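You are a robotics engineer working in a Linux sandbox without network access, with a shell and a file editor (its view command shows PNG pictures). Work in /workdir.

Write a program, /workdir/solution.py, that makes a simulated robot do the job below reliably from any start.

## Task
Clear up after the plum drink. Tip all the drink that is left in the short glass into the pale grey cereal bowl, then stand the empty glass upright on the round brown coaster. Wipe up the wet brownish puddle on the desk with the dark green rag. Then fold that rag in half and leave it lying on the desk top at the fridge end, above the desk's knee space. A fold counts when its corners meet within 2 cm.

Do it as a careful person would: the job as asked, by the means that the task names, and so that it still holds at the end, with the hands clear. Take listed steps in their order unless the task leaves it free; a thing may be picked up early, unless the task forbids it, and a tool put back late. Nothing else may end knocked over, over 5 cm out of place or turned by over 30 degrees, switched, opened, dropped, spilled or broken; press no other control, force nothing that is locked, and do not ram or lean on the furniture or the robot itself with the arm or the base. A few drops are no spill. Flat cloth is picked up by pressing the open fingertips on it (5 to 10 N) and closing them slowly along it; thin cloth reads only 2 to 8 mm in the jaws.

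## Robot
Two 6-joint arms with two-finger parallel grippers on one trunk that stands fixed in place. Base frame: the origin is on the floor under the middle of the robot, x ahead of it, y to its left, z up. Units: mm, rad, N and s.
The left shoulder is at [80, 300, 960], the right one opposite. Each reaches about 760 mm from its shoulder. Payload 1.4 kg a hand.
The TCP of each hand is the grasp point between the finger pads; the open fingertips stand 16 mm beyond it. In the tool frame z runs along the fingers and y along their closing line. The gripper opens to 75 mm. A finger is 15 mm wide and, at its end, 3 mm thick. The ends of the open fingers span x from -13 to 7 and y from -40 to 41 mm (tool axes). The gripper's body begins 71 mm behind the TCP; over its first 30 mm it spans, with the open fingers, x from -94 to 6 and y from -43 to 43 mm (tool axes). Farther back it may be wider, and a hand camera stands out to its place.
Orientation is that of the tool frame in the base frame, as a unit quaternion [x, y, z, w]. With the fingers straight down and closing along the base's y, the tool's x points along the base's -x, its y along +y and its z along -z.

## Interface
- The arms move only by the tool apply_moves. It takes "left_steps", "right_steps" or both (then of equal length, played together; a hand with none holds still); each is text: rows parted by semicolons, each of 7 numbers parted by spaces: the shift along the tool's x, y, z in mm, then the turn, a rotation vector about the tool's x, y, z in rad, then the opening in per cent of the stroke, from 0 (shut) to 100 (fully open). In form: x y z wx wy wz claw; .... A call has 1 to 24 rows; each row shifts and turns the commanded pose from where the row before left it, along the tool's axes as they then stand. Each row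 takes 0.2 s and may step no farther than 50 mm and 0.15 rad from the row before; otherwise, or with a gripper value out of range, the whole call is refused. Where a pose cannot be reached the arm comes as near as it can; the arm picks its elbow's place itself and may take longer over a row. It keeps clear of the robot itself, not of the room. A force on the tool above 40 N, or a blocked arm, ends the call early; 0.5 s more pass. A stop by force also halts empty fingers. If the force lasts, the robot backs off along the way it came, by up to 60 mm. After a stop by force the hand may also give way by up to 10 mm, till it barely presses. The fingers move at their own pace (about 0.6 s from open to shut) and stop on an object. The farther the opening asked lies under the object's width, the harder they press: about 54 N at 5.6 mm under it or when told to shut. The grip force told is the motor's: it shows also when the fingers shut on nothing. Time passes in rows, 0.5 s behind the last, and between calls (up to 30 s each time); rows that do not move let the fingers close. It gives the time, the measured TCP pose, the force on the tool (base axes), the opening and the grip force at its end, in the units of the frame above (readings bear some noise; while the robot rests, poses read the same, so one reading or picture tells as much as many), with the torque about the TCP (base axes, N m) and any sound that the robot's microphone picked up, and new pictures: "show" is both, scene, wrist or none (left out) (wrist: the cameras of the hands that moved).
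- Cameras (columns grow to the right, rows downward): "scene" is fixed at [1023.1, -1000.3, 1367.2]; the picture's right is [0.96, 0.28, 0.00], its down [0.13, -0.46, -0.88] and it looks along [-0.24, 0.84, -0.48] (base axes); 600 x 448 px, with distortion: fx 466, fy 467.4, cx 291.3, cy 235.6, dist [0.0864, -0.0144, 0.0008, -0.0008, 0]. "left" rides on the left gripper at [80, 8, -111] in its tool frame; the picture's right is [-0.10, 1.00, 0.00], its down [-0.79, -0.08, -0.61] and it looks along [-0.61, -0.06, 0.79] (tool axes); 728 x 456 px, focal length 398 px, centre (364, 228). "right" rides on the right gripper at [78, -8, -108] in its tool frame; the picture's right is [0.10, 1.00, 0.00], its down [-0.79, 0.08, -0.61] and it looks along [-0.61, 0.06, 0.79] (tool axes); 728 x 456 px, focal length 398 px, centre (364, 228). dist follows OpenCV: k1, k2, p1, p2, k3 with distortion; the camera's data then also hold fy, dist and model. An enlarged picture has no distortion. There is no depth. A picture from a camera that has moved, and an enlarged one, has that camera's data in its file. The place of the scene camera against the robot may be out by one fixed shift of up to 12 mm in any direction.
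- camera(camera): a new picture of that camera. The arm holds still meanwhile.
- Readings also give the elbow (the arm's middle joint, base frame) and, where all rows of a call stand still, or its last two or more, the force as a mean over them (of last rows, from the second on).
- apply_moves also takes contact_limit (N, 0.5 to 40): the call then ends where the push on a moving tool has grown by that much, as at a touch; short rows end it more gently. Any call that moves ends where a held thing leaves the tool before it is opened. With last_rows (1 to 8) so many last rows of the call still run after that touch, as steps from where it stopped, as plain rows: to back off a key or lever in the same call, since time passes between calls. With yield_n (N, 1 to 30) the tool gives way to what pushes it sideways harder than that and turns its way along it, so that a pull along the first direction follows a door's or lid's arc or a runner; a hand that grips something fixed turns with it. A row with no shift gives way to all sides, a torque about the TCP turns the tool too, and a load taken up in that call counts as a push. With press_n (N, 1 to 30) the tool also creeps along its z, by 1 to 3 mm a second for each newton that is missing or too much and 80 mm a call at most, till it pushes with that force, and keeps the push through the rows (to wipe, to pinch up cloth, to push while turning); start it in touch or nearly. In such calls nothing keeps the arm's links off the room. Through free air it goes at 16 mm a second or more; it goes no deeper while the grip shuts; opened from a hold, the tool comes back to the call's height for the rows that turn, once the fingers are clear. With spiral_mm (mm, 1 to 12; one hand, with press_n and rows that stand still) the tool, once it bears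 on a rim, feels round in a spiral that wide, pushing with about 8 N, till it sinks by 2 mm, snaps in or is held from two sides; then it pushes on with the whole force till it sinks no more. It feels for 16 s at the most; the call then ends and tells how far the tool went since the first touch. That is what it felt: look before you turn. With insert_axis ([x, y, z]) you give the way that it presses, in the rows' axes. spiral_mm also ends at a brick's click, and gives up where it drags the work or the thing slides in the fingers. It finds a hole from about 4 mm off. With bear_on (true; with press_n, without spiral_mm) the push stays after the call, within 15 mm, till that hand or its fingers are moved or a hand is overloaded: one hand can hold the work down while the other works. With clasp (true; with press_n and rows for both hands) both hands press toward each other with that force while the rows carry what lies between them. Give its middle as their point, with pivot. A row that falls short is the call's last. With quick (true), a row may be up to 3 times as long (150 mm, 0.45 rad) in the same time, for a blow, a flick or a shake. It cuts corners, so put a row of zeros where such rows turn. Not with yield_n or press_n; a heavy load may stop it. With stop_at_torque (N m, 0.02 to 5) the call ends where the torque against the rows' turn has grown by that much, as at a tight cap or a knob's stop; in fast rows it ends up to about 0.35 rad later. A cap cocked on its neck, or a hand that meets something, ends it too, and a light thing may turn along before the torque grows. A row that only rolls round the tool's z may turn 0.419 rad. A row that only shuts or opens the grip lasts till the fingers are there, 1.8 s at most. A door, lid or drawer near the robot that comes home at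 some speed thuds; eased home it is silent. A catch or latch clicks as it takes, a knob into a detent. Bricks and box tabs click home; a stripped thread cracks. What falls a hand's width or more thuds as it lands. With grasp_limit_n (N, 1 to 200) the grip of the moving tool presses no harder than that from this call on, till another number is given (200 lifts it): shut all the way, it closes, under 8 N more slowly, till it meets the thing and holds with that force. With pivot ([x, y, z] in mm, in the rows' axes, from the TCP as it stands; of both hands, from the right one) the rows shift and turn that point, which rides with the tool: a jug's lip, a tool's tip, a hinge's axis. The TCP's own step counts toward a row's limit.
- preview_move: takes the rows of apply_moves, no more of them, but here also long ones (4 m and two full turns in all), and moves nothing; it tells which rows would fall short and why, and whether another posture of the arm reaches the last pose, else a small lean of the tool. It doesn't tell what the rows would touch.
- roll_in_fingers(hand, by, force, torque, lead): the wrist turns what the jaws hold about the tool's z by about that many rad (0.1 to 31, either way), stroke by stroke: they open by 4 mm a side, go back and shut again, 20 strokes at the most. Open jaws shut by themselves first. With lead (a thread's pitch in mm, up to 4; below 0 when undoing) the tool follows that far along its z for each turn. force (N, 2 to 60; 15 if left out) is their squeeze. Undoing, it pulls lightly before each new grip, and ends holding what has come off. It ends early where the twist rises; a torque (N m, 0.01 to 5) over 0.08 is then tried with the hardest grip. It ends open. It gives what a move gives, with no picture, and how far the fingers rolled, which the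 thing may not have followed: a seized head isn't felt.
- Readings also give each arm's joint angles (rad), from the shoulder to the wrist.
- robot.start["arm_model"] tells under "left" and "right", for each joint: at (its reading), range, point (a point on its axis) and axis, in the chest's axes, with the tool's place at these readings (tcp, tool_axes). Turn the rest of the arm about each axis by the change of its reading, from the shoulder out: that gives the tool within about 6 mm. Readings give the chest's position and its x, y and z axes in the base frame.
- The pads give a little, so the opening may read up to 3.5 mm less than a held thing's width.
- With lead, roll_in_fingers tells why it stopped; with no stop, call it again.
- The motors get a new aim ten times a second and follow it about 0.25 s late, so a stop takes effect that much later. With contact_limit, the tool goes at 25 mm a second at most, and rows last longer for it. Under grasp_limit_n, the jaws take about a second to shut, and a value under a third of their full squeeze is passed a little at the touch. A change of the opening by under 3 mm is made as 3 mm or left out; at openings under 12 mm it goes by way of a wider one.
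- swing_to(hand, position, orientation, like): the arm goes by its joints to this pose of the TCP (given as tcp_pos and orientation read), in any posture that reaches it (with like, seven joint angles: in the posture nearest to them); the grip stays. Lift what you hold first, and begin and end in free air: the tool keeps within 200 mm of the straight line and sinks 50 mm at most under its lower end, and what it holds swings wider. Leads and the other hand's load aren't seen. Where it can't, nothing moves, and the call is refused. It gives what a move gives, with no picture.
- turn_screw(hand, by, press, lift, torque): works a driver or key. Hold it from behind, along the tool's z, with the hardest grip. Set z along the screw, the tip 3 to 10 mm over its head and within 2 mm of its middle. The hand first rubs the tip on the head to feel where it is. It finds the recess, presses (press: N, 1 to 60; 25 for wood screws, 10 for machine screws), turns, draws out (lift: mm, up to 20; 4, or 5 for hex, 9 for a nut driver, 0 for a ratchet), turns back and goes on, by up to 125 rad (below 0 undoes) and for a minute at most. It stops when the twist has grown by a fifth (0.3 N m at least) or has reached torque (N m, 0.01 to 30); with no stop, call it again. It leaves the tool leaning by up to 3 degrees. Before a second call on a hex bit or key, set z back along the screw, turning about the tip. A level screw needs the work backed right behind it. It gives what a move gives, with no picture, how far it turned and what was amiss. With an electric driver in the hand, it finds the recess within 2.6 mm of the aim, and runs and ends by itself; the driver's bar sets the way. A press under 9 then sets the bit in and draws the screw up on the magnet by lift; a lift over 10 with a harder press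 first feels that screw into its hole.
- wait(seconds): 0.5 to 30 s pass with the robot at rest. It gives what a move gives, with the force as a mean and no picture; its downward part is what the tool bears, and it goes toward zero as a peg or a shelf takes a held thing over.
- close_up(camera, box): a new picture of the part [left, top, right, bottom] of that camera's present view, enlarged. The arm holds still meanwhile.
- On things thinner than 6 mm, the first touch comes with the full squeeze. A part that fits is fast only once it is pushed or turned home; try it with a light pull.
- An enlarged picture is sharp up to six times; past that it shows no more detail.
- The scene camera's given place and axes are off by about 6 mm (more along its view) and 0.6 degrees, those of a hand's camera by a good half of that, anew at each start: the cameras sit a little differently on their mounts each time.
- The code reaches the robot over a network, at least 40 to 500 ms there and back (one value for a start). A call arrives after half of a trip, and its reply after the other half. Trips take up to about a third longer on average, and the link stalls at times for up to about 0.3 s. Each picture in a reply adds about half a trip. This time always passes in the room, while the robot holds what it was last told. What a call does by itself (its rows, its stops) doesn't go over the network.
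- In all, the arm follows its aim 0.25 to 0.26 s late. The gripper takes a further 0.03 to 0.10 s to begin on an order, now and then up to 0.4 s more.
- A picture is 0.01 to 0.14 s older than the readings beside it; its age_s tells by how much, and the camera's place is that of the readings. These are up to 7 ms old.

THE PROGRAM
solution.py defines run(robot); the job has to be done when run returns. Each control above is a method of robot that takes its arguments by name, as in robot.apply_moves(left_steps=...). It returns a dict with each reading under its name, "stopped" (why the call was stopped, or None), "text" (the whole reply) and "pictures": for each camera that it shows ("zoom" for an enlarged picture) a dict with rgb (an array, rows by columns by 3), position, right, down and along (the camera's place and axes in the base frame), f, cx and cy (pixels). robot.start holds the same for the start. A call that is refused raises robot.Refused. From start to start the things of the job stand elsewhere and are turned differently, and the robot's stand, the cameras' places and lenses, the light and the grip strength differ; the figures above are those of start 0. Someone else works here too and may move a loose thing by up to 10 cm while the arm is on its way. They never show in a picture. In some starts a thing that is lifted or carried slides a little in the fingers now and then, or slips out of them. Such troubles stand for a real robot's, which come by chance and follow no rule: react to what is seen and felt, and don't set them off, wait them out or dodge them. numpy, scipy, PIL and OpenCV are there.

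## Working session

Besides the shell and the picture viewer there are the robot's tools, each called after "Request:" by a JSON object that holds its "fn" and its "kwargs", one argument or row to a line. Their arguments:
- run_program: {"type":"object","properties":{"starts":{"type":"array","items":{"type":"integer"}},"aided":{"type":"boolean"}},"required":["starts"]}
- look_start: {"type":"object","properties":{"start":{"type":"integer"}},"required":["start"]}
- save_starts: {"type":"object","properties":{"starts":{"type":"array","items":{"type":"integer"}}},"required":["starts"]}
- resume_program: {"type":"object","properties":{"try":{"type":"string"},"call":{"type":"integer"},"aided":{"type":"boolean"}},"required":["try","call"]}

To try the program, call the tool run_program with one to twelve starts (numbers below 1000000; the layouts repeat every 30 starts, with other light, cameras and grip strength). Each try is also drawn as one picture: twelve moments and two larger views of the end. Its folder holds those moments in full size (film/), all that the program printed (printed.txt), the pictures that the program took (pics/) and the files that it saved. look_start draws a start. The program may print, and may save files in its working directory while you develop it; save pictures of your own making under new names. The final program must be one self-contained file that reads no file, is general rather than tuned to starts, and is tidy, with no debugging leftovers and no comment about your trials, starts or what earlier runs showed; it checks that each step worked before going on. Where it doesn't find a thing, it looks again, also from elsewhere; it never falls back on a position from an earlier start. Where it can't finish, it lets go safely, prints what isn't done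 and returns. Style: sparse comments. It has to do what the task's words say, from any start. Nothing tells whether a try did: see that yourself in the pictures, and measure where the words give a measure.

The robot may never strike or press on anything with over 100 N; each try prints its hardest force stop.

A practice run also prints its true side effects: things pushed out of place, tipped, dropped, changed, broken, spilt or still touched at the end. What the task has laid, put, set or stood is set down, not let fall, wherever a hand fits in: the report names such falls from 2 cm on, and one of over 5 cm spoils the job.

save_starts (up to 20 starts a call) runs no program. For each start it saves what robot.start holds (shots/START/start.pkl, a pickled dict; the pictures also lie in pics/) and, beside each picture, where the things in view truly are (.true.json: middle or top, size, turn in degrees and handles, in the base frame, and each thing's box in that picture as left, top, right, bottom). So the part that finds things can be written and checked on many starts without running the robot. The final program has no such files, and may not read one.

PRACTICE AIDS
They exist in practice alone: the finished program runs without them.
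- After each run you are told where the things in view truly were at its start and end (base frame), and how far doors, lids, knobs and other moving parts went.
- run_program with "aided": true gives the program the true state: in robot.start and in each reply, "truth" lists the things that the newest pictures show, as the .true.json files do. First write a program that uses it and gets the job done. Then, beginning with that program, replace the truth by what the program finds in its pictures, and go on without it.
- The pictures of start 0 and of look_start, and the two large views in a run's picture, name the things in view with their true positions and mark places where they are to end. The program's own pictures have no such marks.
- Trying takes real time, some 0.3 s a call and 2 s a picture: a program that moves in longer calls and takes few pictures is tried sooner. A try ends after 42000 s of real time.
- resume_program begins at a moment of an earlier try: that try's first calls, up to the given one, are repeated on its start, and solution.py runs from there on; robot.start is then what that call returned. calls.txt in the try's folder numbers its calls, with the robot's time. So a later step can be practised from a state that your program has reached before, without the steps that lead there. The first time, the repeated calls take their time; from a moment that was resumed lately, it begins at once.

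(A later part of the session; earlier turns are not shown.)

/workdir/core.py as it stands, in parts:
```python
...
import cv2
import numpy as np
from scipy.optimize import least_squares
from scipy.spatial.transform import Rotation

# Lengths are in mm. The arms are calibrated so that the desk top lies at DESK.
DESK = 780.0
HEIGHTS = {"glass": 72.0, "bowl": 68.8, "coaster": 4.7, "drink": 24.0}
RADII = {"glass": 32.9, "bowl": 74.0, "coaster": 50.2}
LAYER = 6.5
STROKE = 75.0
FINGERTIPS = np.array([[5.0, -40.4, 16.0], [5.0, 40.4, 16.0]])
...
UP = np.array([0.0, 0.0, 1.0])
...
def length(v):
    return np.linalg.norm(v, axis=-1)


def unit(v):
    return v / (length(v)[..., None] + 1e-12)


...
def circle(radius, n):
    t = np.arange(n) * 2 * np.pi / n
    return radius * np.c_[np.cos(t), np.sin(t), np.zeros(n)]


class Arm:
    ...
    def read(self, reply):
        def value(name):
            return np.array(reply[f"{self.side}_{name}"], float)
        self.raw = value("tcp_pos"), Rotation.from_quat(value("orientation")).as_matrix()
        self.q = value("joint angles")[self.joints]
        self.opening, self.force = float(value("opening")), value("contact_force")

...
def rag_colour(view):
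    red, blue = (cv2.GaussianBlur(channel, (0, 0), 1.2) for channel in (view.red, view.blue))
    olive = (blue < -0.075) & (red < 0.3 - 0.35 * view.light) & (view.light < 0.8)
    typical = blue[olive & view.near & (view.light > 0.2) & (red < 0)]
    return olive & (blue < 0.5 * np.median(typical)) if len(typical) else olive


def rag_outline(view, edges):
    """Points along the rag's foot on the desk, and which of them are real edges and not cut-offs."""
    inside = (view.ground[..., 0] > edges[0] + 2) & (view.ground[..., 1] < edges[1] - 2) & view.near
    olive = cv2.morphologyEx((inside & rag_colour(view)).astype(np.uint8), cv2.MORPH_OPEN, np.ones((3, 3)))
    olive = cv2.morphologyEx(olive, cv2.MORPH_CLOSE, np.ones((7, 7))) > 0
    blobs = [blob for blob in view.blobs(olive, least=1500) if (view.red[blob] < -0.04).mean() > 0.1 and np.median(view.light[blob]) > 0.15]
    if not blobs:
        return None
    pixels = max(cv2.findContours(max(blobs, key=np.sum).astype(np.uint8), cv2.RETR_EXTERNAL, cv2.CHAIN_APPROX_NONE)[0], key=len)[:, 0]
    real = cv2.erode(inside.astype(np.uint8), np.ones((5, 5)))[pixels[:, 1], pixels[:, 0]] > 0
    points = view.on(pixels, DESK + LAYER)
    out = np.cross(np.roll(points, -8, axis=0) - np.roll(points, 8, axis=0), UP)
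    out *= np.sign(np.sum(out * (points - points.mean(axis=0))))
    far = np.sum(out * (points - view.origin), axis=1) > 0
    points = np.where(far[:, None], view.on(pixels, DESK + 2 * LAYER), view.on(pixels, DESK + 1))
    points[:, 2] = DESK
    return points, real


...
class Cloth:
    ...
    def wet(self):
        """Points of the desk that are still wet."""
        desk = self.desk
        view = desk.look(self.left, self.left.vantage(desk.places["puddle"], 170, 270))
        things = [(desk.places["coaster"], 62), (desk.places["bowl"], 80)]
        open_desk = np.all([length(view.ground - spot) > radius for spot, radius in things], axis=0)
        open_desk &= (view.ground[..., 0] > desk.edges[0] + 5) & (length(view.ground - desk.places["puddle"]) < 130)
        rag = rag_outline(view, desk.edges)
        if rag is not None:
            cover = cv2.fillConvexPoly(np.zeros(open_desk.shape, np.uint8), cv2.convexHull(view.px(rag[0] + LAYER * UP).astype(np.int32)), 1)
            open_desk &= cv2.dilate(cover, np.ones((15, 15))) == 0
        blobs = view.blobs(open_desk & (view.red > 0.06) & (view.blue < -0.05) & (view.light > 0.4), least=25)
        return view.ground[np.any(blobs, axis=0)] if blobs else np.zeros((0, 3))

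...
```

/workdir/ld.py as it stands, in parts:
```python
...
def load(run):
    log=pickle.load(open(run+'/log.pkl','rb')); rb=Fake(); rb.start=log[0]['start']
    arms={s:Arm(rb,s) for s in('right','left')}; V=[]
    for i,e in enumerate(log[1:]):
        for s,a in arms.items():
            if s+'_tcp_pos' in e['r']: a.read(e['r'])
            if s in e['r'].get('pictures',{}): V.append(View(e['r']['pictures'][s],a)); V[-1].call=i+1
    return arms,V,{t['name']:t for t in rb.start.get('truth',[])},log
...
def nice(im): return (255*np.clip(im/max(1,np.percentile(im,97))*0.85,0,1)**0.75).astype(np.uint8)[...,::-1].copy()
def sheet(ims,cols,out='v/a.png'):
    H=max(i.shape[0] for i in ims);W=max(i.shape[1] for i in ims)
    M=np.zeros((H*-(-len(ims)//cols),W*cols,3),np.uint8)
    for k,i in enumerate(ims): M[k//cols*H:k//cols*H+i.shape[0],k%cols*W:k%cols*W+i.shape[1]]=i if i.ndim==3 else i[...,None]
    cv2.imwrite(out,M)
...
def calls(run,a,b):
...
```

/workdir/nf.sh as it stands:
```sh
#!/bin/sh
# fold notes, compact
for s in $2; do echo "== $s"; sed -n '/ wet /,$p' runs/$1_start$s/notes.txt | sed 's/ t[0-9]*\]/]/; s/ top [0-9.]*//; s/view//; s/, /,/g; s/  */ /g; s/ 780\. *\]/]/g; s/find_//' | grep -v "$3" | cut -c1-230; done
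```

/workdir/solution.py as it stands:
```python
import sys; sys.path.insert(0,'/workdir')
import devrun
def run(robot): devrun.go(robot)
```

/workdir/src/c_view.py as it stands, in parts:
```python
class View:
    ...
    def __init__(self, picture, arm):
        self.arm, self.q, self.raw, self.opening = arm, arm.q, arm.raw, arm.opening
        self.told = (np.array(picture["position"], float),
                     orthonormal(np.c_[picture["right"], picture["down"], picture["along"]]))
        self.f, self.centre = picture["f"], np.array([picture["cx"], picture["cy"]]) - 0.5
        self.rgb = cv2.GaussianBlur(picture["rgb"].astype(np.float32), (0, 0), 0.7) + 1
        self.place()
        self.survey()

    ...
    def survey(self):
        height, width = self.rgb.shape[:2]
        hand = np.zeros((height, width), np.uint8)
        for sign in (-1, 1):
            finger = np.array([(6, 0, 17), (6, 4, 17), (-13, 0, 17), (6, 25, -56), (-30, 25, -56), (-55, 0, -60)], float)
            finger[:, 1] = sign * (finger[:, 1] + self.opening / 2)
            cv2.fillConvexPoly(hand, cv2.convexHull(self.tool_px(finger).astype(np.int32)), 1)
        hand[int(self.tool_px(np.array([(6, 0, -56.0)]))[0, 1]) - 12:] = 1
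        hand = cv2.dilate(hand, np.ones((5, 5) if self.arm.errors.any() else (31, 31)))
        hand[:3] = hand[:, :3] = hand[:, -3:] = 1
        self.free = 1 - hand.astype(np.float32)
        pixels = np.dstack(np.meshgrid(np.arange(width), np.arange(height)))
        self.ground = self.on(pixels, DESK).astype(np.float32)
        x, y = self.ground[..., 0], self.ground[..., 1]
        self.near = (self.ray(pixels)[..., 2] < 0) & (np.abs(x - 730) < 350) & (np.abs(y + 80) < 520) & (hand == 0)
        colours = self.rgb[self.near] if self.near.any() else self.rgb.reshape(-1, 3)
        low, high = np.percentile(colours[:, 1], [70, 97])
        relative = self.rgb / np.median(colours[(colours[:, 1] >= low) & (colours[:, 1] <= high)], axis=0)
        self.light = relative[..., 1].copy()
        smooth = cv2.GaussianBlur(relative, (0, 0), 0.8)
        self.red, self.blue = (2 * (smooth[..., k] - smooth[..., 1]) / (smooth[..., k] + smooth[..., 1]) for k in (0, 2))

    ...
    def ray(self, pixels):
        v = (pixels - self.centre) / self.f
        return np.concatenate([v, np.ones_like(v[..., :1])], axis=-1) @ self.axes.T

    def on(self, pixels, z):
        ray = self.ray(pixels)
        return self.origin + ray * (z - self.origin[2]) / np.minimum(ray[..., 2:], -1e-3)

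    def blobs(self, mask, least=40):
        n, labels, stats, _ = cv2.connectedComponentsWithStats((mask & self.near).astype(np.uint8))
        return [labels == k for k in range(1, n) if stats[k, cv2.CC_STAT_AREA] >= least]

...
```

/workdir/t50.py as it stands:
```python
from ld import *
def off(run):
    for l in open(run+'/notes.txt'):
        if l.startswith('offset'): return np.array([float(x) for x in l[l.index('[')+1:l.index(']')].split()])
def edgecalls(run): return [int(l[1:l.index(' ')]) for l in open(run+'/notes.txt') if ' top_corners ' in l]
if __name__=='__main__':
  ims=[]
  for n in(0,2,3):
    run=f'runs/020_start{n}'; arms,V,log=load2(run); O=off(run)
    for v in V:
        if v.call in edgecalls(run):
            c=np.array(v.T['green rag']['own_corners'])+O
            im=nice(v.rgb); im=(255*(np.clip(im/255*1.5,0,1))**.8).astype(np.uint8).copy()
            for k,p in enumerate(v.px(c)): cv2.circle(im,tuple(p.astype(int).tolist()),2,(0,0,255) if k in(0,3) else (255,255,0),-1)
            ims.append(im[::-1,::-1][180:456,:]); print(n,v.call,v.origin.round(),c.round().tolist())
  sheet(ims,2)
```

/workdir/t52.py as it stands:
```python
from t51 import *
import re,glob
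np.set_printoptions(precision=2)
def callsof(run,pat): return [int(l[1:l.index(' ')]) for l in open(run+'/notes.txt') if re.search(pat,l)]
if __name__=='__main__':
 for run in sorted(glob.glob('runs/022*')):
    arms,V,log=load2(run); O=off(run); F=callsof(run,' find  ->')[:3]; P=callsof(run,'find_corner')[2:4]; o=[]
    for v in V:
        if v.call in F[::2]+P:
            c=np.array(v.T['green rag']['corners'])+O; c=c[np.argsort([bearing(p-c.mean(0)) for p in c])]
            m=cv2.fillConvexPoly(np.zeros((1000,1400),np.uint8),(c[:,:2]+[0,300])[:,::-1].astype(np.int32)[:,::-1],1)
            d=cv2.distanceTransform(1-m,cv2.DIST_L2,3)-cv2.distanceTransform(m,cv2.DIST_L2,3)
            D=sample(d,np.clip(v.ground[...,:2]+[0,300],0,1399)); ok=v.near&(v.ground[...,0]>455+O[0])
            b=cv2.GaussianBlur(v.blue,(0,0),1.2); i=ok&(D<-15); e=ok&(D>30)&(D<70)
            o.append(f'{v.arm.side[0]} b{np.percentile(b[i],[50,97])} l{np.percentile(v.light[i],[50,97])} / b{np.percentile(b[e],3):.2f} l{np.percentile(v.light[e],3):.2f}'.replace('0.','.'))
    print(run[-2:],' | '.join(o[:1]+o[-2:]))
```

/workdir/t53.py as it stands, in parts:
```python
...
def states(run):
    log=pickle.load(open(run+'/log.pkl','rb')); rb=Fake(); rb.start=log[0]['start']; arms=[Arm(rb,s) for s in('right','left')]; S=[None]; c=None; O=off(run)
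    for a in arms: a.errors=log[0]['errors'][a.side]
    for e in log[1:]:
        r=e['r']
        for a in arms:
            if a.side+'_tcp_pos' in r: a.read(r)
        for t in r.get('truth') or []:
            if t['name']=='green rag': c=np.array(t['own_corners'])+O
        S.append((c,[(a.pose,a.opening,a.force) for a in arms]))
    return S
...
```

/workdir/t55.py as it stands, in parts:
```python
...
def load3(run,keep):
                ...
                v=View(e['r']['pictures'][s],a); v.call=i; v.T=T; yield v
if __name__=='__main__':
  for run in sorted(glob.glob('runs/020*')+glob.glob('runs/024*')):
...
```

```bash
cd /workdir && python3 - <<'EOF'
p='src/c_view.py'; s=open(p).read()
s=s.replace('''        self.rgb = cv2.GaussianBlur(picture["rgb"].astype(np.float32), (0, 0), 0.7) + 1
''','''        self.rgb = np.asarray(picture["rgb"])
''')
s=s.replace('''        pixels = np.dstack(np.meshgrid(np.arange(width), np.arange(height)))
        self.ground = self.on(pixels, DESK).astype(np.float32)
        x, y = self.ground[..., 0], self.ground[..., 1]
        self.near = (self.ray(pixels)[..., 2] < 0) & (np.abs(x - 730) < 350) & (np.abs(y + 80) < 520) & (hand == 0)
        colours = self.rgb[self.near] if self.near.any() else self.rgb.reshape(-1, 3)
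''','''        self.near = (np.abs(self.ground()[..., :2] - (730, -80)) < (350, 520)).all(axis=-1) & (hand == 0)
        rgb = cv2.GaussianBlur(self.rgb.astype(np.float32), (0, 0), 0.7) + 1
        colours = rgb[self.near] if self.near.any() else rgb.reshape(-1, 3)
''')
s=s.replace("relative = self.rgb / np.median","relative = rgb / np.median")
s=s.replace('''    def blobs(self''','''    def ground(self):
        """The point of the desk's plane behind each pixel."""
        return self.on(np.indices(self.rgb.shape[:2]).transpose(1, 2, 0)[..., ::-1], DESK)

    def blobs(self''')
open(p,'w').write(s)
p='src/e_rag.py'; s=open(p).read()
s=s.replace("    inside = (view.ground[..., 0] > edges[0] + 2) & (view.ground[..., 1] < edges[1] - 2) & view.near\n","    ground = view.ground()\n    inside = (ground[..., 0] > edges[0] + 2) & (ground[..., 1] < edges[1] - 2) & view.near\n")
open(p,'w').write(s)
p='src/h_cloth.py'; s=open(p).read()
s=s.replace('''        things = [(desk.places["coaster"], 62)''','''        ground, things = view.ground(), [(desk.places["coaster"], 62)''').replace("view.ground -","ground -").replace("view.ground[","ground[")
open(p,'w').write(s)
EOF
./build.sh; grep -n "ground" core.py; for s in 7 15 17; do grep -n -A6 way_to_pour runs/024_start$s/notes.txt | cut -c1-200 | head -6; done; python3 - <<'EOF'
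import sys; sys.path.insert(0,'/workdir')
from t53 import *
np.set_printoptions(precision=0)
for s,a in((7,46),(15,45),(17,52)):
    calls(f'runs/024_start{s}',a-3,a+3); print()
EOF
```

```text
268:        self.near = (np.abs(self.ground()[..., :2] - (730, -80)) < (350, 520)).all(axis=-1) & (hand == 0)
292:    def ground(self):
573:    ground = view.ground()
574:    inside = (ground[..., 0] > edges[0] + 2) & (ground[..., 1] < edges[1] - 2) & view.near
994:        ground, things = view.ground(), [(desk.places["coaster"], 62), (desk.places["bowl"], 80)]
995:        open_desk = np.all([length(ground - spot) > radius for spot, radius in things], axis=0)
996:        open_desk &= (ground[..., 0] > desk.edges[0] + 5) & (length(ground - desk.places["puddle"]) < 130)
1002:        return ground[np.any(blobs, axis=0)] if blobs else np.zeros((0, 3))
10:[37 t77] way_to_pour  -> (75,0,114) open 67.9 trim [11.3  2.9 29.6] mouth [-35.   -0.5  -6. ] foot [ 629.2 -300.6  893.1] full True true [ 630.8 -300.9  926. ] tilt 1
11-[42 t86] check_seat  -> rightview open 67.9 trim [ 8.9  0.8 15.5] mouth [-32.1   1.   -9.4] foot [ 714.4 -184.2  900.9] full True true [ 706.8 -159.9  928. ] tilt 35
12-[43 t86] find_place leftview bowl -> [ 709.8 -125.8  780. ] score 0.59 true [ 708.8 -126.9  814. ]
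13-[47 t100] check_seat  -> rightview open 67.3 trim [ 8.9  0.8 15.5] mouth [-32.3   0.    1.8] foot [ 632.3 -148.5  897.7] full True true [ 636.8 -147.9  931. ] tilt 8
14-[47 t100] find_drink rightview -> None true [ 636.8 -147.9  931. ]
15-[47 t100] pour  -> None open 67.3 trim [ 8.9  0.8 15.5] mouth [-32.3   0.    1.8] foot [ 632.3 -148.5  897.7] full False true [ 636.8 -147.9  931. ] tilt 8
10:[37 t64] way_to_pour  -> (75,0,114) open 68.4 trim [10.6 -0.6 36.2] mouth [-36.6   0.   -2.3] foot [ 694.8 -340.8  896.5] full True true [ 688.1 -339.8  928. ] tilt 3
11-[41 t73] check_seat  -> rightview open 68.4 trim [10.   0.5 18.2] mouth [-40.4  -0.5  -0.1] foot [ 755.  -152.   902.1] full True true [ 738.1 -137.8  927. ] tilt 35
12-[42 t73] find_place leftview bowl -> [740. -99. 780.] score 0.58 true [736.1 -96.8 814. ]
13-[46 t85] check_seat  -> rightview open 68.1 trim [10.   0.5 18.2] mouth [-31.6   0.5  -7.3] foot [ 655.3 -124.5  904. ] full True true [ 655.1 -124.8  937. ] tilt 2
14-[46 t85] find_drink rightview -> None true [ 655.1 -124.8  937. ]
15-[46 t85] pour  -> None open 68.1 trim [10.   0.5 18.2] mouth [-31.6   0.5  -7.3] foot [ 655.3 -124.5  904. ] full False true [ 655.1 -124.8  937. ] tilt 2
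12:[44 t72] way_to_pour  -> (85,0,114) open 69.1 trim [ 6.5  0.9 25.1] mouth [-33.9   0.5  -9.3] foot [ 688.  -288.4  891.4] full True true [ 689.8 -287.3  925. ] tilt 2
13-[48 t82] check_seat  -> rightview open 69.1 trim [12.6 -0.8 21.8] mouth [-32.4   0.5 -10.2] foot [ 730.6 -108.7  901.7] full True true [716.8 -85.3 928. ] tilt 35
14-[49 t82] find_place leftview bowl -> [710.8 -53.1 780. ] score 0.63 true [711.8 -55.3 814. ]
15-[53 t98] check_seat  -> rightview open 69.1 trim [12.6 -0.8 21.8] mouth [-32.6   0.5 -10.3] foot [639.8 -84.2 909.4] full True true [639.8 -82.3 943. ] tilt 1
16-[53 t98] find_drink rightview -> None true [639.8 -82.3 943. ]
17-[53 t98] pour  -> None open 69.1 trim [12.6 -0.8 21.8] mouth [-32.6   0.5 -10.3] foot [639.8 -84.2 909.4] full False true [639.8 -82.3 943. ] tilt 1
43 camera {'camera': 'left'}
44 r 24 t 93.4 [721.9, -142.5, 953.3] h/p 19 -5 F [-0.2, 0.1, 1.4] o 67.6 48.6  []
45 r 4 t 95.0 [721.9, -142.5, 953.3] h/p 19 -5 F [-0.8, -0.2, 0.6] o 67.6 48.4  []
46 r 23 t 100.4 [625.3, -145.7, 951.8] h/p 19 32 F [7.2, 1.0, -1.4] o 67.3 48.0  []
47 camera {'camera': 'right'}
48 l 13 t 104.8 [347.5, -132.9, 988.1] h/p -56 59 F [-3.8, 6.1, -2.1] o 75.0 0.1  []
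49 camera {'camera': 'left'}

42 camera {'camera': 'left'}
43 r 24 t 79.0 [746.7, -124.4, 939.7] h/p 16 -3 F [0.2, 0.0, -0.7] o 68.1 53.4  []
44 r 3 t 80.2 [746.6, -124.4, 939.6] h/p 16 -3 F [-0.7, 0.6, 0.8] o 68.1 52.9  []
45 r 22 t 85.1 [639.1, -123.8, 946.2] h/p 16 36 F [8.2, 1.5, -0.8] o 68.1 53.2  []
46 camera {'camera': 'right'}
47 l 10 t 88.3 [381.3, -20.1, 967.3] h/p -45 64 F [2.9, -3.1, 0.5] o 74.9 0.0  []
48 camera {'camera': 'left'}

49 camera {'camera': 'left'}
50 r 24 t 90.3 [731.5, -65.7, 942.7] h/p 23 -8 F [-4.3, -1.9, 1.0] o 69.1 56.7  []
51 r 2 t 93.1 [731.4, -65.5, 942.7] h/p 23 -8 F [-3.3, -2.2, 1.3] o 69.1 56.6  []
52 r 21 t 98.3 [627.8, -84.8, 944.5] h/p 23 33 F [7.0, 2.2, -1.4] o 69.1 56.1  []
53 camera {'camera': 'right'}
54 l 12 t 104.2 [377.4, -76.3, 981.0] h/p -52 63 F [-3.9, 4.5, -2.6] o 75.0 0.1  []
55 camera {'camera': 'left'}
```

```bash
cd /workdir && cp solution.py sol_whole.py && python3 - <<'EOF'
import pickle
log=pickle.load(open('runs/024_start15/log.pkl','rb'))
rows=log[45]['kw']['right_steps']
print(rows.replace(';','\n')); print({k:v for k,v in log[45]['r'].items() if k in('text',)}['text'][:900])
open('solution.py','w').write(f'''
import numpy as np
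ROWS={rows.split(';')!r}
def run(robot):
    robot.camera(camera="left")
    for k in range(0,18,2):
        r=robot.apply_moves(right_steps=";".join(ROWS[k:k+2]),show="scene")
        T={{t["name"]:t for t in r["truth"]}}
        print(k,r["right_tcp_pos"],np.round(r["right_joint angles"],2).tolist(),T["cereal bowl"]["centre"],T["short glass"]["centre"],T["short glass"].get("tilt"))
''')
EOF
```

```text
4.1371 2.0468 -2.3584 -0.0830 -0.0238 0.1102 0.0000
4.2924 1.7755 -2.2999 -0.0830 -0.0238 0.1102 0.0000
4.4179 1.4849 -2.2681 -0.0830 -0.0238 0.1102 0.0000
2.6834 -0.7975 -1.0575 -0.0606 0.0049 0.0960 0.0000
2.6028 -0.9863 -1.0987 -0.0606 0.0049 0.0960 0.0000
2.5050 -1.1636 -1.1515 -0.0606 0.0049 0.0960 0.0000
2.3910 -1.3272 -1.2152 -0.0606 0.0049 0.0960 0.0000
-0.5257 0.5237 -7.9766 -0.0375 0.0209 0.1173 0.0000
-0.2773 0.8699 -7.9588 -0.0375 0.0209 0.1173 0.0000
0.0093 1.1838 -7.9230 -0.0375 0.0209 0.1173 0.0000
0.3296 1.4603 -7.8699 -0.0375 0.0209 0.1173 0.0000
-1.3106 6.6424 -7.2596 -0.0070 0.0100 0.1087 0.0000
-0.5076 6.7919 -7.2218 -0.0070 0.0100 0.1087 0.0000
0.3065 6.8532 -7.1751 -0.0070 0.0100 0.1087 0.0000
1.1219 6.8255 -7.1201 -0.0070 0.0100 0.1087 0.0000
0.6752 8.2907 -3.7321 0.0020 -0.0113 0.1089 0.0000
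1.5291 8.1630 -3.7612 0.0020 -0.0113 0.1089 0.0000
2.3638 7.9433 -3.7996 0.0020 -0.0113 0.1089 0.0000
3.1691 7.6341 -3.8467 0.0020 -0.0113 0.1089 0.0000
0.0000 0.0000 0.0000 0.0000 0.0000 0.0000 0.0000
0.0000 0.0000 0.0000 0.0000 0.0000 0.0000 0.0000
0.0000 0.0000 0.0000 0.0000 0.0000 0.0000 0.0000
time: 85.1
left_tcp_pos: [503.6, 44.2, 999.0]
left_orientation: [0.234, 0.938, -0.07, 0.247]
left_contact_force: [-3.2, 2.2, -1.2]
left_mean force: [-2.34, 1.8, -0.96]
left_wrist_torque: [-0.02, -0.04, 0.03]
left_opening: 74.9
left_grasp_force: 0.0
left_joint angles: [0.52, 0.688, 0.0, 0.86, 1.075, 1.571, 0.031]
left_elbow: [222.7, 207.0, 1163.9]
right_tcp_pos: [639.1, -123.8, 946.2]
right_orientation: [-0.116, 0.885, 0.069, 0.446]
right_contact_force: [8.2, 1.5, -0.8]
right_mean force: [8.93, 2.44, -1.14]
right_wrist_torque: [-0.04, 0.08, 0.02]
right_opening: 68.1
right_grasp_force: 53.2
right_joint angles: [0.297, 0.693, 0.0, 1.272, 0.241, 1.583, 0.031]
right_elbow: [240.0, -245.0, 1162.9]
right joints allow a turn about the tool's z of: [1.92, -2.094]
chest position: [0.0, -0.0, 959.9]
chest axes: [[1.0, 0.0, 0.0], [0.0, 1.0, 0.0], [0.0, 0.0, 1.0]]
```

Request:
{"fn": "resume_program", "kwargs": {
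  "try": "024_start15",
  "call": 44,
  "aided": true
}}

```text
start 15: the program ran to its end; ended at 90 s after 10 calls; force stops 0; side effects: glass is still touched; picture: runs/025_start15/film.png
truly, at the start (base frame, mm): short glass middle [686.0, -336.0, 816.0], turned -16.0 degrees; cereal bowl middle [735.0, -93.0, 814.0], turned 141.0 degrees; coaster middle [533.0, -170.0, 783.0], turned -162.0 degrees; green rag middle [553.0, 209.0, 787.0], its own corners [[446.0, 281.0, 783.0], [449.0, 266.0, 790.0], [626.0, 300.0, 790.0], [625.0, 303.0, 783.0]], 53% lying open; desk top fridge end top [790.0, -90.0, 780.0], turned -90.0 degrees; wide desk drawer middle [652.0, -76.0, 670.0], slid to 0.0 (shut 0.0, open 340.0)
truly, at the end (base frame, mm): short glass middle [662.0, -126.0, 936.0], turned 8.0 degrees; cereal bowl middle [717.0, -92.0, 814.0], turned 140.0 degrees; coaster middle [533.0, -170.0, 783.0], turned -162.0 degrees; green rag middle [553.0, 209.0, 787.0], its own corners [[446.0, 281.0, 783.0], [449.0, 266.0, 790.0], [626.0, 300.0, 790.0], [625.0, 303.0, 783.0]], 53% lying open; desk top fridge end top [790.0, -90.0, 780.0], turned -90.0 degrees; wide desk drawer middle [652.0, -76.0, 670.0], slid to 0.0 (shut 0.0, open 340.0)
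truly, parts that move: wide desk drawer slides from 0 (shut) to 340 (open) mm: 0 at the start, 0 to 0 on the way, 0 at the end; top desk drawer slides from 0 (shut) to 340 (open) mm: 0 at the start, 0 to 0 on the way, 0 at the end
0 [741.3, -134.9, 923.6] [0.3, 1.07, 0.0, 1.33, -0.7, 1.6, -1.8] [717.0, -92.0, 814.0] [756.0, -126.0, 919.0] 98
2 [733.8, -140.2, 916.1] [0.3, 0.98, 0.0, 1.32, -0.44, 1.59, -1.59] [717.0, -92.0, 814.0] [747.0, -128.0, 909.0] 83
4 [733.1, -147.3, 920.7] [0.29, 0.96, 0.0, 1.21, -0.18, 1.58, -1.4] [717.0, -92.0, 814.0] [746.0, -136.0, 913.0] 71
6 [726.2, -151.7, 926.4] [0.28, 0.95, 0.0, 1.08, 0.06, 1.56, -1.2] [717.0, -92.0, 814.0] [739.0, -140.0, 918.0] 59
8 [711.0, -152.0, 934.6] [0.28, 0.93, 0.0, 0.99, 0.25, 1.56, -0.96] [717.0, -92.0, 814.0] [725.0, -141.0, 925.0] 47
10 [696.8, -153.2, 945.4] [0.27, 0.9, 0.0, 0.94, 0.36, 1.56, -0.74] [717.0, -92.0, 814.0] [711.0, -144.0, 935.0] 36
12 [678.4, -149.2, 949.5] [0.27, 0.84, 0.0, 1.0, 0.39, 1.56, -0.52] [717.0, -92.0, 814.0] [693.0, -143.0, 940.0] 26
14 [660.1, -141.7, 947.4] [0.28, 0.78, 0.0, 1.1, 0.36, 1.56, -0.3] [717.0, -92.0, 814.0] [675.0, -138.0, 937.0] 16
16 [646.4, -129.1, 945.4] [0.29, 0.72, 0.0, 1.22, 0.27, 1.57, -0.08] [717.0, -92.0, 814.0] [662.0, -126.0, 936.0] 6
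```

```bash
cd /workdir && ls runs/025_start15/pics runs/025_start15/film; python3 - <<'EOF'
import cv2,glob,numpy as np
from ld import sheet
f=sorted(glob.glob('runs/025_start15/pics/*.png'))
ims=[]
for x in f[:6]:
    im=cv2.imread(x); print(x,im.shape)
    if 'scene' in x: im=cv2.resize(im[100:260,150:370],None,fx=2.6,fy=2.6,interpolation=cv2.INTER_CUBIC)
    else: im=im[::-1,::-1][:420,80:650].copy()
    ims.append(im)
sheet(ims,3)
EOF
```

```text
runs/025_start15/film:
00_0s.png
01_13s.png
02_20s.png
03_46s.png
04_60s.png
05_79s.png
06_81s.png
07_83s.png
08_85s.png
09_88s.png
10_89s.png
11_90s.png

runs/025_start15/pics:
055_left.json
055_left.png
056_scene.json
056_scene.png
057_scene.json
057_scene.png
058_scene.json
058_scene.png
059_scene.json
059_scene.png
060_scene.json
060_scene.png
061_scene.json
061_scene.png
062_scene.json
062_scene.png
063_scene.json
063_scene.png
064_scene.json
064_scene.png
runs/025_start15/pics/055_left.png (456, 728, 3)
runs/025_start15/pics/056_scene.png (448, 600, 3)
runs/025_start15/pics/057_scene.png (448, 600, 3)
runs/025_start15/pics/058_scene.png (448, 600, 3)
runs/025_start15/pics/059_scene.png (448, 600, 3)
runs/025_start15/pics/060_scene.png (448, 600, 3)
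```

View /workdir/v/a.png

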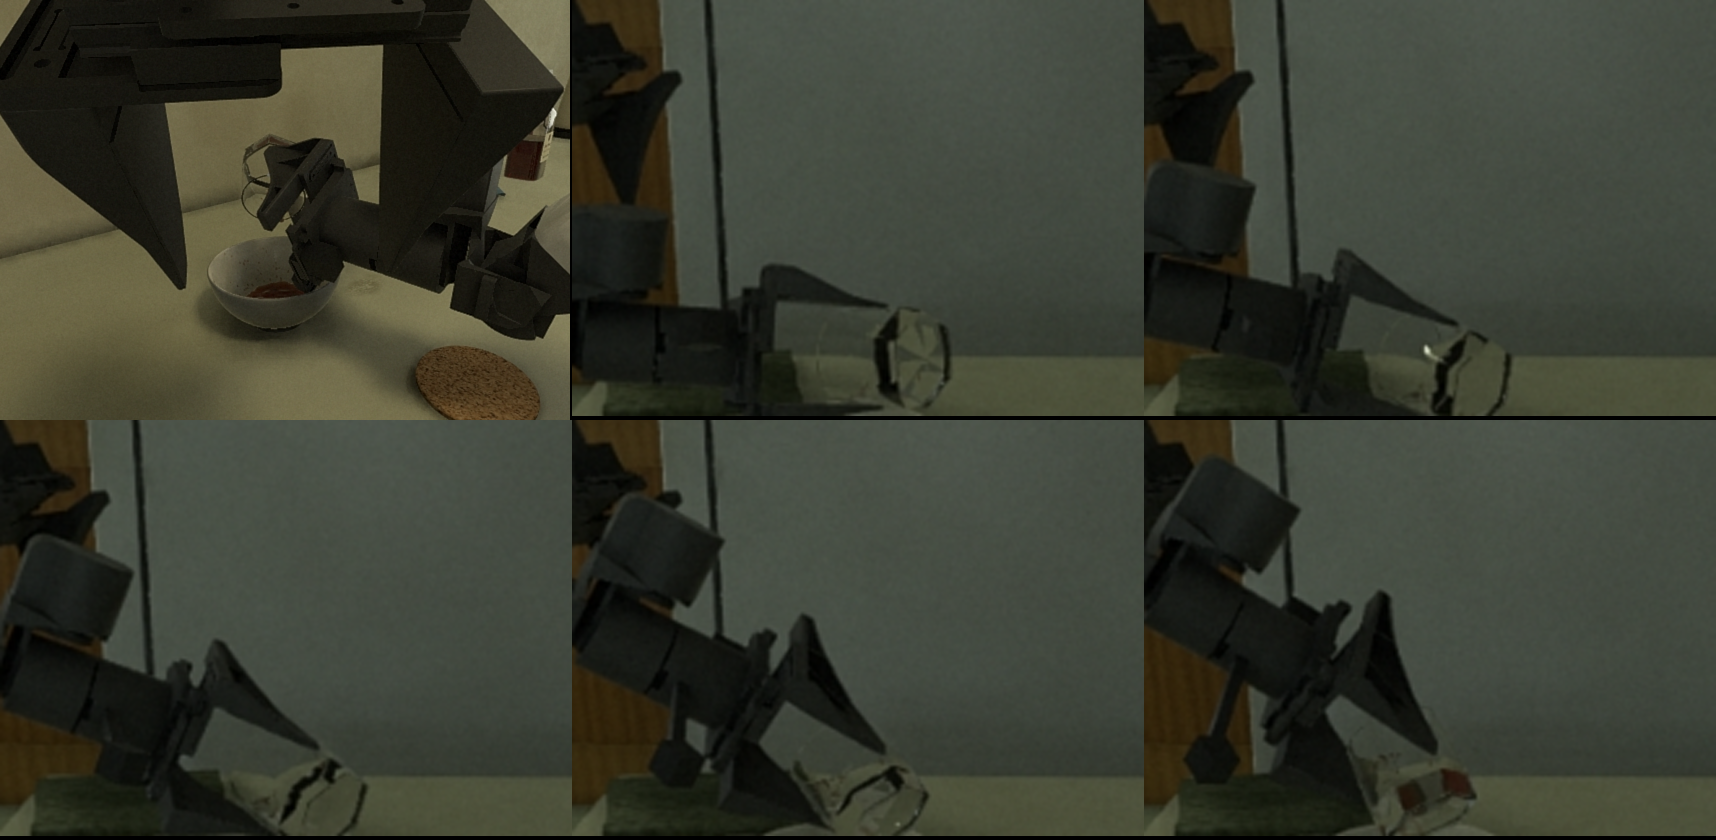

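```bash
cd /workdir && ./nf.sh 024 "2" "seam \|slide\|zzz" | cut -c1-210; python3 t53.py 024_start2 2>/dev/null | grep "^t2"
```

```text
== 2
[90] wet -> [] 
[92] find -> Rag[[456,273],[634,289],[652,117],[480,104]] turn 5 w 179 d 172 own [[456,271,783],[458,256,790],[637,276,790],[636,279,783]] gaps 17 8 open 0.51
[101] find -> Rag[[469,215],[642,204],[650,39],[472,41]] turn -4 w 174 d 168 own [[470,214,783],[470,198,790],[645,200,790],[644,203,783]] gaps 17 8 open 0.52
[103] corner left -> [477.7 217.1] k 0 score 0.98 err [-0.3 -0.2]
[103] corner left -> [662.5 205.2] k 1 score 0.83 err [10.5 -1.1]
[103] seams -> [15. 5.5] own [[470,214,783],[470,198,790],[645,200,790],[644,203,783]] gaps 17 8 open 0.52
[108] corner right -> [491.7 233.1] k 0 score 0.90 err [13.7 15.8]
[109] corner left -> [663.5 203.2] k 1 score 0.81 err [11.5 -3.1]
[109] peek -> [[491.7 233.1] [663.5 203.2]] own [[470,214,783],[470,198,790],[645,200,790],[644,203,783]] gaps 17 8 open 0.52
[117] scoop -> True own [[479,224,783],[490,194,791],[636,191,796],[652,204,784]] gaps 33 24 open 0.52 | r [495.6 196.8 793.9] o4.3 | l [640.3 188.4 789.4] o3.5
[121] corner right -> [488.7 242.1] k 0 score 0.89 err [13.7 20.8]
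[122] corner left -> [660.5 209.2] k 1 score 0.92 err [ 6.5 -2.1]
[122] peek -> [[477.6 232.3] [657.2 215.1]] own [[467,218,783],[476,190,817],[624,191,822],[646,208,784]] gaps 45 47 open 0.52 | r [480.9 193.5 821. ] o4.3 | l [627.3 188.1 816.4] o3.4
[130] corner right -> [490.7 243.1] k 0 score 0.89 err [13.7 19.8]
[131] corner left -> [662.5 209.2] k 1 score 0.95 err [6.5 0.9]
[131] peek -> [[479.6 233.3] [659.2 215.1]] own [[469,220,783],[476,201,819],[622,193,829],[648,205,784]] gaps 41 53 open 0.51 | r [479.9 205. 822.6] o4.1 | l [626.6 192.8 823.6] o3.4
[135] lay -> None own [[471,224,783],[467,220,789],[644,215,793],[649,204,784]] gaps 8 15 open 0.53
[139] corner right -> [507.7 271.1] k 0 score 0.52 err [28.7 43.8]
[140] corner left -> [669.5 202.2] k 1 score 0.60 err [13.5 -6.1]
[140] peek -> [[496.6 261.3] [666.2 208.1]] own [[471,224,783],[468,221,789],[642,215,794],[648,205,784]] gaps 7 15 open 0.53
[147] find -> Rag[[464,224],[638,220],[644,49],[467,65]] turn -1 w 173 d 165 own [[471,224,783],[468,221,789],[642,215,794],[648,205,784]] gaps 7 15 open 0.53
[149] corner left -> [470.4 228.6] k 0 score 0.86 err [-8.5 1.3]
[149] corner left -> [660.6 218.3] k 1 score 0.78 err [ 4.6 10. ]
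[149] seams -> [12. 0.] own [[471,224,783],[468,221,789],[642,215,794],[648,205,784]] gaps 7 15 open 0.53
[149] gap -> 29.3 own [[471,224,783],[468,221,789],[642,215,794],[648,205,784]] gaps 7 15 open 0.53
[152] find -> Rag[[465,223],[642,229],[645,47],[468,62]] turn 2 w 177 d 171 own [[471,224,783],[468,221,789],[642,215,794],[648,205,784]] gaps 7 15 open 0.53
[160] find -> Rag[[470,204],[643,208],[646,29],[470,43]] turn 1 w 173 d 170 own [[476,205,783],[472,202,789],[646,198,793],[651,187,784]] gaps 8 15 open 0.53
[162] corner left -> [476.6 210.2] k 0 score 0.85 err [-7.3 1.9]
[162] corner left -> [666.6 196.2] k 1 score 0.72 err [7.6 5.9]
[162] seams -> [4.5 0. ] own [[476,205,783],[472,202,789],[646,198,793],[651,187,784]] gaps 8 15 open 0.53
[167] corner right -> [492.6 237.2] k 0 score 0.56 err [ 8.7 28.9]
[168] corner left -> [668.6 193.2] k 1 score 0.69 err [9.6 2.9]
[168] peek -> [[492.6 237.2] [668.6 193.2]] own [[476,205,783],[472,202,789],[646,198,793],[651,187,784]] gaps 8 15 open 0.53
[176] scoop -> True own [[483,214,784],[490,202,790],[637,192,793],[658,189,784]] gaps 15 23 open 0.52 | r [494.6 205. 795. ] o3.8 | l [641. 189.4 788.8] o3.8
[180] corner right -> [491.6 230.2] k 0 score 0.79 err [ 9.7 18.9]
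[181] corner left -> [666.6 192.2] k 1 score 0.89 err [ 6.6 -2.1]
[181] peek -> [[476.2 214.] [657. 206.8]] own [[474,208,783],[475,189,815],[625,186,827],[652,191,784]] gaps 37 51 open 0.5 | r [479.5 192.1 821.4] o3.8 | l [628.9 183.1 823.4] o3.6
[187] corner right -> [490.6 228.2] k 0 score 0.85 err [ 8.7 16.9]
[188] corner left -> [666.6 196.2] k 1 score 0.89 err [6.6 0.9]
[188] peek -> [[475.2 212.] [657. 210.8]] own [[474,208,783],[476,183,818],[624,183,827],[652,192,784]] gaps 43 52 open 0.53 | r [479.8 187.3 823.5] o3.7 | l [628.8 183.2 823. ] o3.6
[194] lay -> None own [[472,207,783],[466,194,785],[638,200,796],[650,193,784]] gaps 14 18 open 0.54
[198] corner right -> [495.6 238.2] k 0 score 0.70 err [15.7 27.9]
[199] corner left -> [664.6 195.2] k 1 score 0.76 err [ 7.6 -2.1]
[199] peek -> [[480.2 222.] [655. 209.8]] own [[472,207,783],[466,194,785],[637,201,794],[649,194,784]] gaps 14 17 open 0.54
[206] find -> Rag[[461,208],[638,203],[646,34],[467,41]] turn -1 w 177 d 167 own [[472,207,783],[466,194,785],[637,201,794],[649,194,784]] gaps 14 17 open 0.54
[208] corner left -> [467.1 211.1] k 0 score 0.60 err [-12.9 0.8]
[208] corner left -> [659.6 206.6] k 1 score 0.67 err [2.6 9.4]
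[208] seams -> [18. 2.] own [[472,207,783],[466,194,785],[637,201,794],[649,194,784]] gaps 14 17 open 0.54
[208] gap -> 18.0 own [[472,207,783],[466,194,785],[637,201,794],[649,194,784]] gaps 14 17 open 0.54
[211] find -> Rag[[463,208],[641,206],[648,34],[469,41]] turn -1 w 179 d 170 own [[472,207,783],[466,194,785],[637,201,794],[649,194,784]] gaps 14 17 open 0.54
[213] corner left -> [466.5 210.5] k 0 score 0.60 err [-13.4 0.2]
[213] corner left -> [662.3 202.4] k 1 score 0.80 err [5.3 5.1]
[213] seams -> [17.5 0. ] own [[472,207,783],[466,194,785],[637,201,794],[649,194,784]] gaps 14 17 open 0.54
[218] corner right -> [495.5 234.5] k 0 score 0.74 err [15.6 24.2]
[219] corner left -> [663.3 199.4] k 1 score 0.81 err [6.3 2.1]
[219] peek -> [[495.5 234.5] [663.3 199.4]] own [[472,207,783],[466,194,785],[637,201,794],[649,194,784]] gaps 14 17 open 0.54
[227] scoop -> True own [[481,214,783],[488,188,787],[635,195,794],[657,196,784]] gaps 27 24 open 0.52 | r [495.3 191.1 794.2] o4.0 | l [638.9 193.3 789.5] o3.7
[231] corner right -> [489.5 236.5] k 0 score 0.90 err [11.6 20.2]
[232] corner left -> [660.3 201.4] k 1 score 0.93 err [ 5.3 -2.9]
[232] peek -> [[472.5 219.8] [654.5 210.9]] own [[470,213,783],[474,183,811],[623,189,820],[647,201,784]] gaps 41 45 open 0.52 | r [480.7 187.9 820.1] o4.0 | l [626.1 185.9 815.8] o2.3
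[240] corner right -> [487.5 235.5] k 0 score 0.80 err [ 9.6 17.2]
[241] corner left -> [662.3 201.4] k 1 score 0.77 err [5.3 1.1]
[241] peek -> [[470.5 218.8] [656.5 210.9]] own [[470,215,783],[471,189,818],[621,185,830],[649,197,783]] gaps 44 56 open 0.52 | r [476.6 193.5 826.1] o3.6 | l [625. 186.1 825. ] o2.2
[246] lay -> None own [[469,216,783],[457,207,783],[628,208,794],[647,197,783]] gaps 15 25 open 0.54
[250] corner right -> None k 0 score 0.44 err None
[251] corner left -> [663.3 197.4] k 1 score 0.67 err [ 9.3 -2.9]
[251] peek -> None own [[469,216,783],[458,207,783],[628,209,791],[646,197,784]] gaps 14 23 open 0.54
[258] find -> Rag[[449,215],[634,211],[632,45],[462,59]] turn -1 w 186 d 161 own [[469,216,783],[458,207,783],[628,209,791],[646,197,784]] gaps 14 23 open 0.54
[260] corner left -> [460.8 224.8] k 0 score 0.54 err [-16.2 5.5]
[260] corner left -> [660.3 204.1] k 1 score 0.66 err [6.4 3.8]
[260] seams -> [10.5 2.5] own [[469,216,783],[458,207,783],[628,209,791],[646,197,784]] gaps 14 23 open 0.54
[260] gap -> 17.3 own [[469,216,783],[458,207,783],[628,209,791],[646,197,784]] gaps 14 23 open 0.54
t2 117 | r p43 ( 11,-23,z14/16) ( 18,-21,z14/14) Fz 3.5 o4.3 mv[ 12. -17.] | l p45 (  5,-18,z10/12) (  7,-12,z 9/ 9) Fz 3.5 o3.5 mv[  3. -12.]
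t2 176 | r p41 ( 12,-17,z15/16) ( 17,-17,z15/15) Fz 3.4 o3.8 mv[ 12. -13.] | l p47 (  1,-17,z10/12) (  4,-11,z 9/ 9) Fz 3.1 o3.8 mv[ -0. -11.]
t2 227 | r p43 ( 13,-29,z14/15) ( 18,-25,z14/14) Fz 3.4 o4.0 mv[ 11. -20.] | l p48 (  4,-12,z10/12) (  7, -5,z 9/10) Fz 3.5 o3.7 mv[ 4. -5.]
```

```bash
cd /workdir && cat > t61.py <<'EOF'
from t55 import *
def shot(run,calls_,scale=.6,mask=False,crop=None):
    O=off(run); out=[]; txt=open(run+'/notes.txt').read()
    for v in load3(run,calls_):
        im=nice(v.rgb.astype(np.float32)); im=(255*(np.clip(im/255*1.3,0,1))**.8).astype(np.uint8).copy()
        if mask: im[cv2.Canny(rag_colour(v).astype(np.uint8)*255,50,100)>0]=(255,0,255)
        if 'green rag' in v.T:
            c=np.array(v.T['green rag']['own_corners'])+O
            for k,p in enumerate(v.px(c)):
                if np.abs(p).max()<2000: cv2.circle(im,tuple(p.astype(int).tolist()),3,(0,0,255) if k in(0,3) else (255,255,0),-1)
        for m in re.finditer(r'\[%d t\d+\] find_corner \w+ -> \[(.*?)\]'%v.call,txt):
            cv2.drawMarker(im,tuple(v.px(np.array(m.group(1).split(),float)).astype(int).tolist()),(0,255,255),0,10)
        im=im[::-1,::-1]
        if crop: im=im[crop[1]:crop[3],crop[0]:crop[2]]
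        im=cv2.resize(im,None,fx=scale,fy=scale,interpolation=cv2.INTER_AREA); cv2.putText(im,f'{run[-7:]} {v.call} {v.arm.side} h{v.origin[2]-780:.0f}',(4,14),0,.5,(0,0,255),1); out.append(im)
    return out
if __name__=='__main__':
    sheet(shot(sys.argv[1],[int(a) for a in sys.argv[2:]],.7,True),3)
EOF
python3 t61.py runs/024_start2 108 121 139 167 251 260
```

```text
(no output)
```

View /workdir/v/a.png

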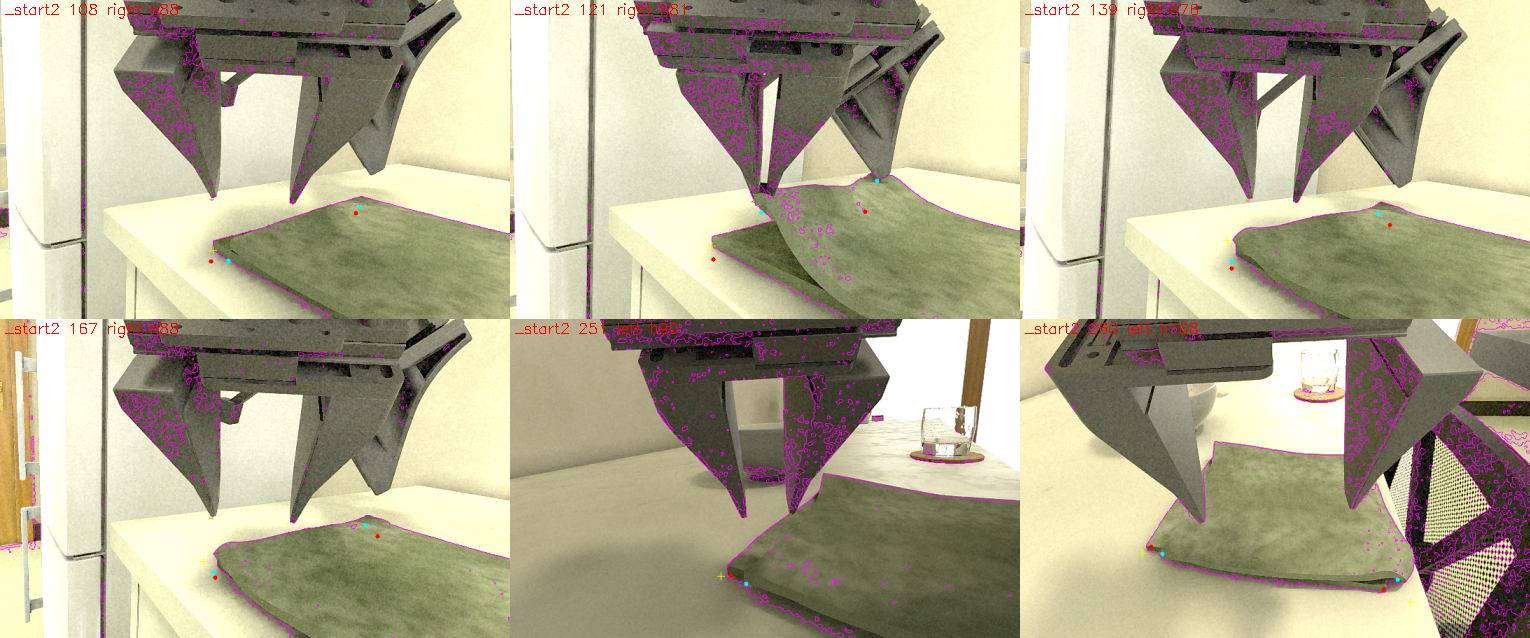

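```bash
cd /workdir && cat > t62.py <<'EOF'
import re,glob,sys,numpy as np
from core import *
from t50 import off
np.set_printoptions(precision=0,suppress=True)
num=lambda s: np.array(re.findall(r'-?\d+\.?\d*',s),float)
def events(run):
    L=open(run+'/notes.txt').read().split('\n'); O=off(run)
    for i,l in enumerate(L):
        if '] gap ' not in l: continue
        j=max(k for k in range(i) if '] lay ' in L[k])
        arg=lambda l:l.split('->')[1].split('own')[0]
        pk=[arg(L[k]) for k in range(j) if '] peek ' in L[k] and 'None' not in arg(L[k])][-1]
        lower=num(pk).reshape(2,3)-O
        rag=num(arg([L[k] for k in range(j,i) if '] find ' in L[k]][-1]))[:8].reshape(4,2)
        seams=num(arg([L[k] for k in range(j,i) if '] seams ' in L[k]][-1]))
        c=num(l.split('own')[1])[:12].reshape(4,3); a=unit((c[3]-c[0])*[1,1,0]); M=np.c_[a,np.cross(UP,a),UP]
        yield dict(run=run,gap=num(arg(l))[0],true=[(c[1]-c[0])@M,(c[2]-c[3])@M],top=(rag[:2]-lower[:,:2])@M[:2,:2],seams=seams,lowerr=(lower-c[[0,3]])[:,:2]@M[:2,:2],toperr=(rag[:2]-c[[1,2],:2])@M[:2,:2])
if __name__=='__main__':
  for p in sys.argv[1:]:
    for run in sorted(glob.glob(f'runs/{p}*')):
        try:
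          for e in events(run): print(run[5:8],run[-2:],'%4.1f'%e['gap'],'true',length(np.array(e['true'])),*[t[:2] for t in e['true']],'| top',*e['top'],'seams',e['seams'],'| lowerr',*e['lowerr'],'| toperr',*e['toperr'])
        except (FileNotFoundError,ValueError,IndexError) as x: pass
EOF
python3 t62.py 022 023 024 | sed 's/\. / /g; s/\.\]/]/g'
```

```text
023 11 15.2 true [11 12] [8 5] [5 2] | top [-1 -0] [1 1] seams [0 0] | lowerr [ 2 11] [5 7] | toperr [-7  6] [1 6]
023 13 10.2 true [12 13] [8 7] [6 1] | top [-8  0] [-2  3] seams [0 7] | lowerr [6 6] [11  3] | toperr [-10  -1] [3 5]
023 16 10.0 true [16 14] [13 -7] [4 5] | top [-6 -2] [0 8] seams [6 0] | lowerr [5 8] [4 6] | toperr [-15  13] [1 8]
023 t8 11.6 true [11 10] [ 6 -6] [1 2] | top [-4 -7] [-11   5] seams [8 0] | lowerr [-1  9] [5 4] | toperr [-11   8] [-6  7]
024 10 20.9 true [10 10] [ 0 -1] [-1  5] | top [-1  0] [1 6] seams [2 0] | lowerr [ 4 11] [ 0 11] | toperr [ 3 12] [ 2 12]
024 10 16.0 true [19 11] [ -7 -13] [-8  2] | top [0 6] [-5  1] seams [16  2] | lowerr [-1  3] [-1 12] | toperr [ 7 22] [ 2 11]
024 12 14.7 true [12 11] [ 9 -2] [-2  2] | top [-3  1] [-5  4] seams [10  0] | lowerr [0 4] [-1  5] | toperr [-13   7] [-4  8]
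024 15  9.2 true [12 12] [ 8 -6] [-2 -5] | top [-3  1] [-8  1] seams [3 8] | lowerr [ 2 12] [3 5] | toperr [-9 19] [-3 11]
024 17  6.4 true [ 7 13] [-1 -2] [-6  5] | top [-6 -3] [-8  0] seams [2 0] | lowerr [3 5] [1 9] | toperr [-2  4] [-0  4]
024 19  7.1 true [7 9] [0 0] [-5 -0] | top [-7 -2] [-4 -3] seams [2 3] | lowerr [4 7] [-2  8] | toperr [-3  5] [-0  6]
024 t2 29.3 true [ 7 15] [-3 -3] [-7  9] | top [-7 -7] [-14   7] seams [12  0] | lowerr [-0  6] [2 7] | toperr [-4  3] [-5  5]
024 t2 18.0 true [14 17] [ -5 -13] [-12   6] | top [-6 -1] [-11  -5] seams [18  2] | lowerr [-5  1] [-1 13] | toperr [-6 14] [1 2]
024 t2 17.3 true [14 23] [-10 -10] [-19  10] | top [-13  -2] [-15   2] seams [10  2] | lowerr [-6 -1] [ 1 11] | toperr [-10   7] [6 3]
024 23  9.1 true [ 8 13] [ 1 -3] [-4  7] | top [-5  1] [-7  7] seams [6 0] | lowerr [5 5] [4 8] | toperr [-1  9] [0 8]
024 27  4.2 true [12 11] [ 9 -5] [-2  2] | top [-1  0] [ 1 -3] seams [4 2] | lowerr [-0  7] [-2  9] | toperr [-11  12] [1 4]
024 t7 15.0 true [11  7] [1 3] [-2  0] | top [-8 -1] [-4 -1] seams [0 1] | lowerr [8 9] [4 5] | toperr [-1  5] [2 4]
```

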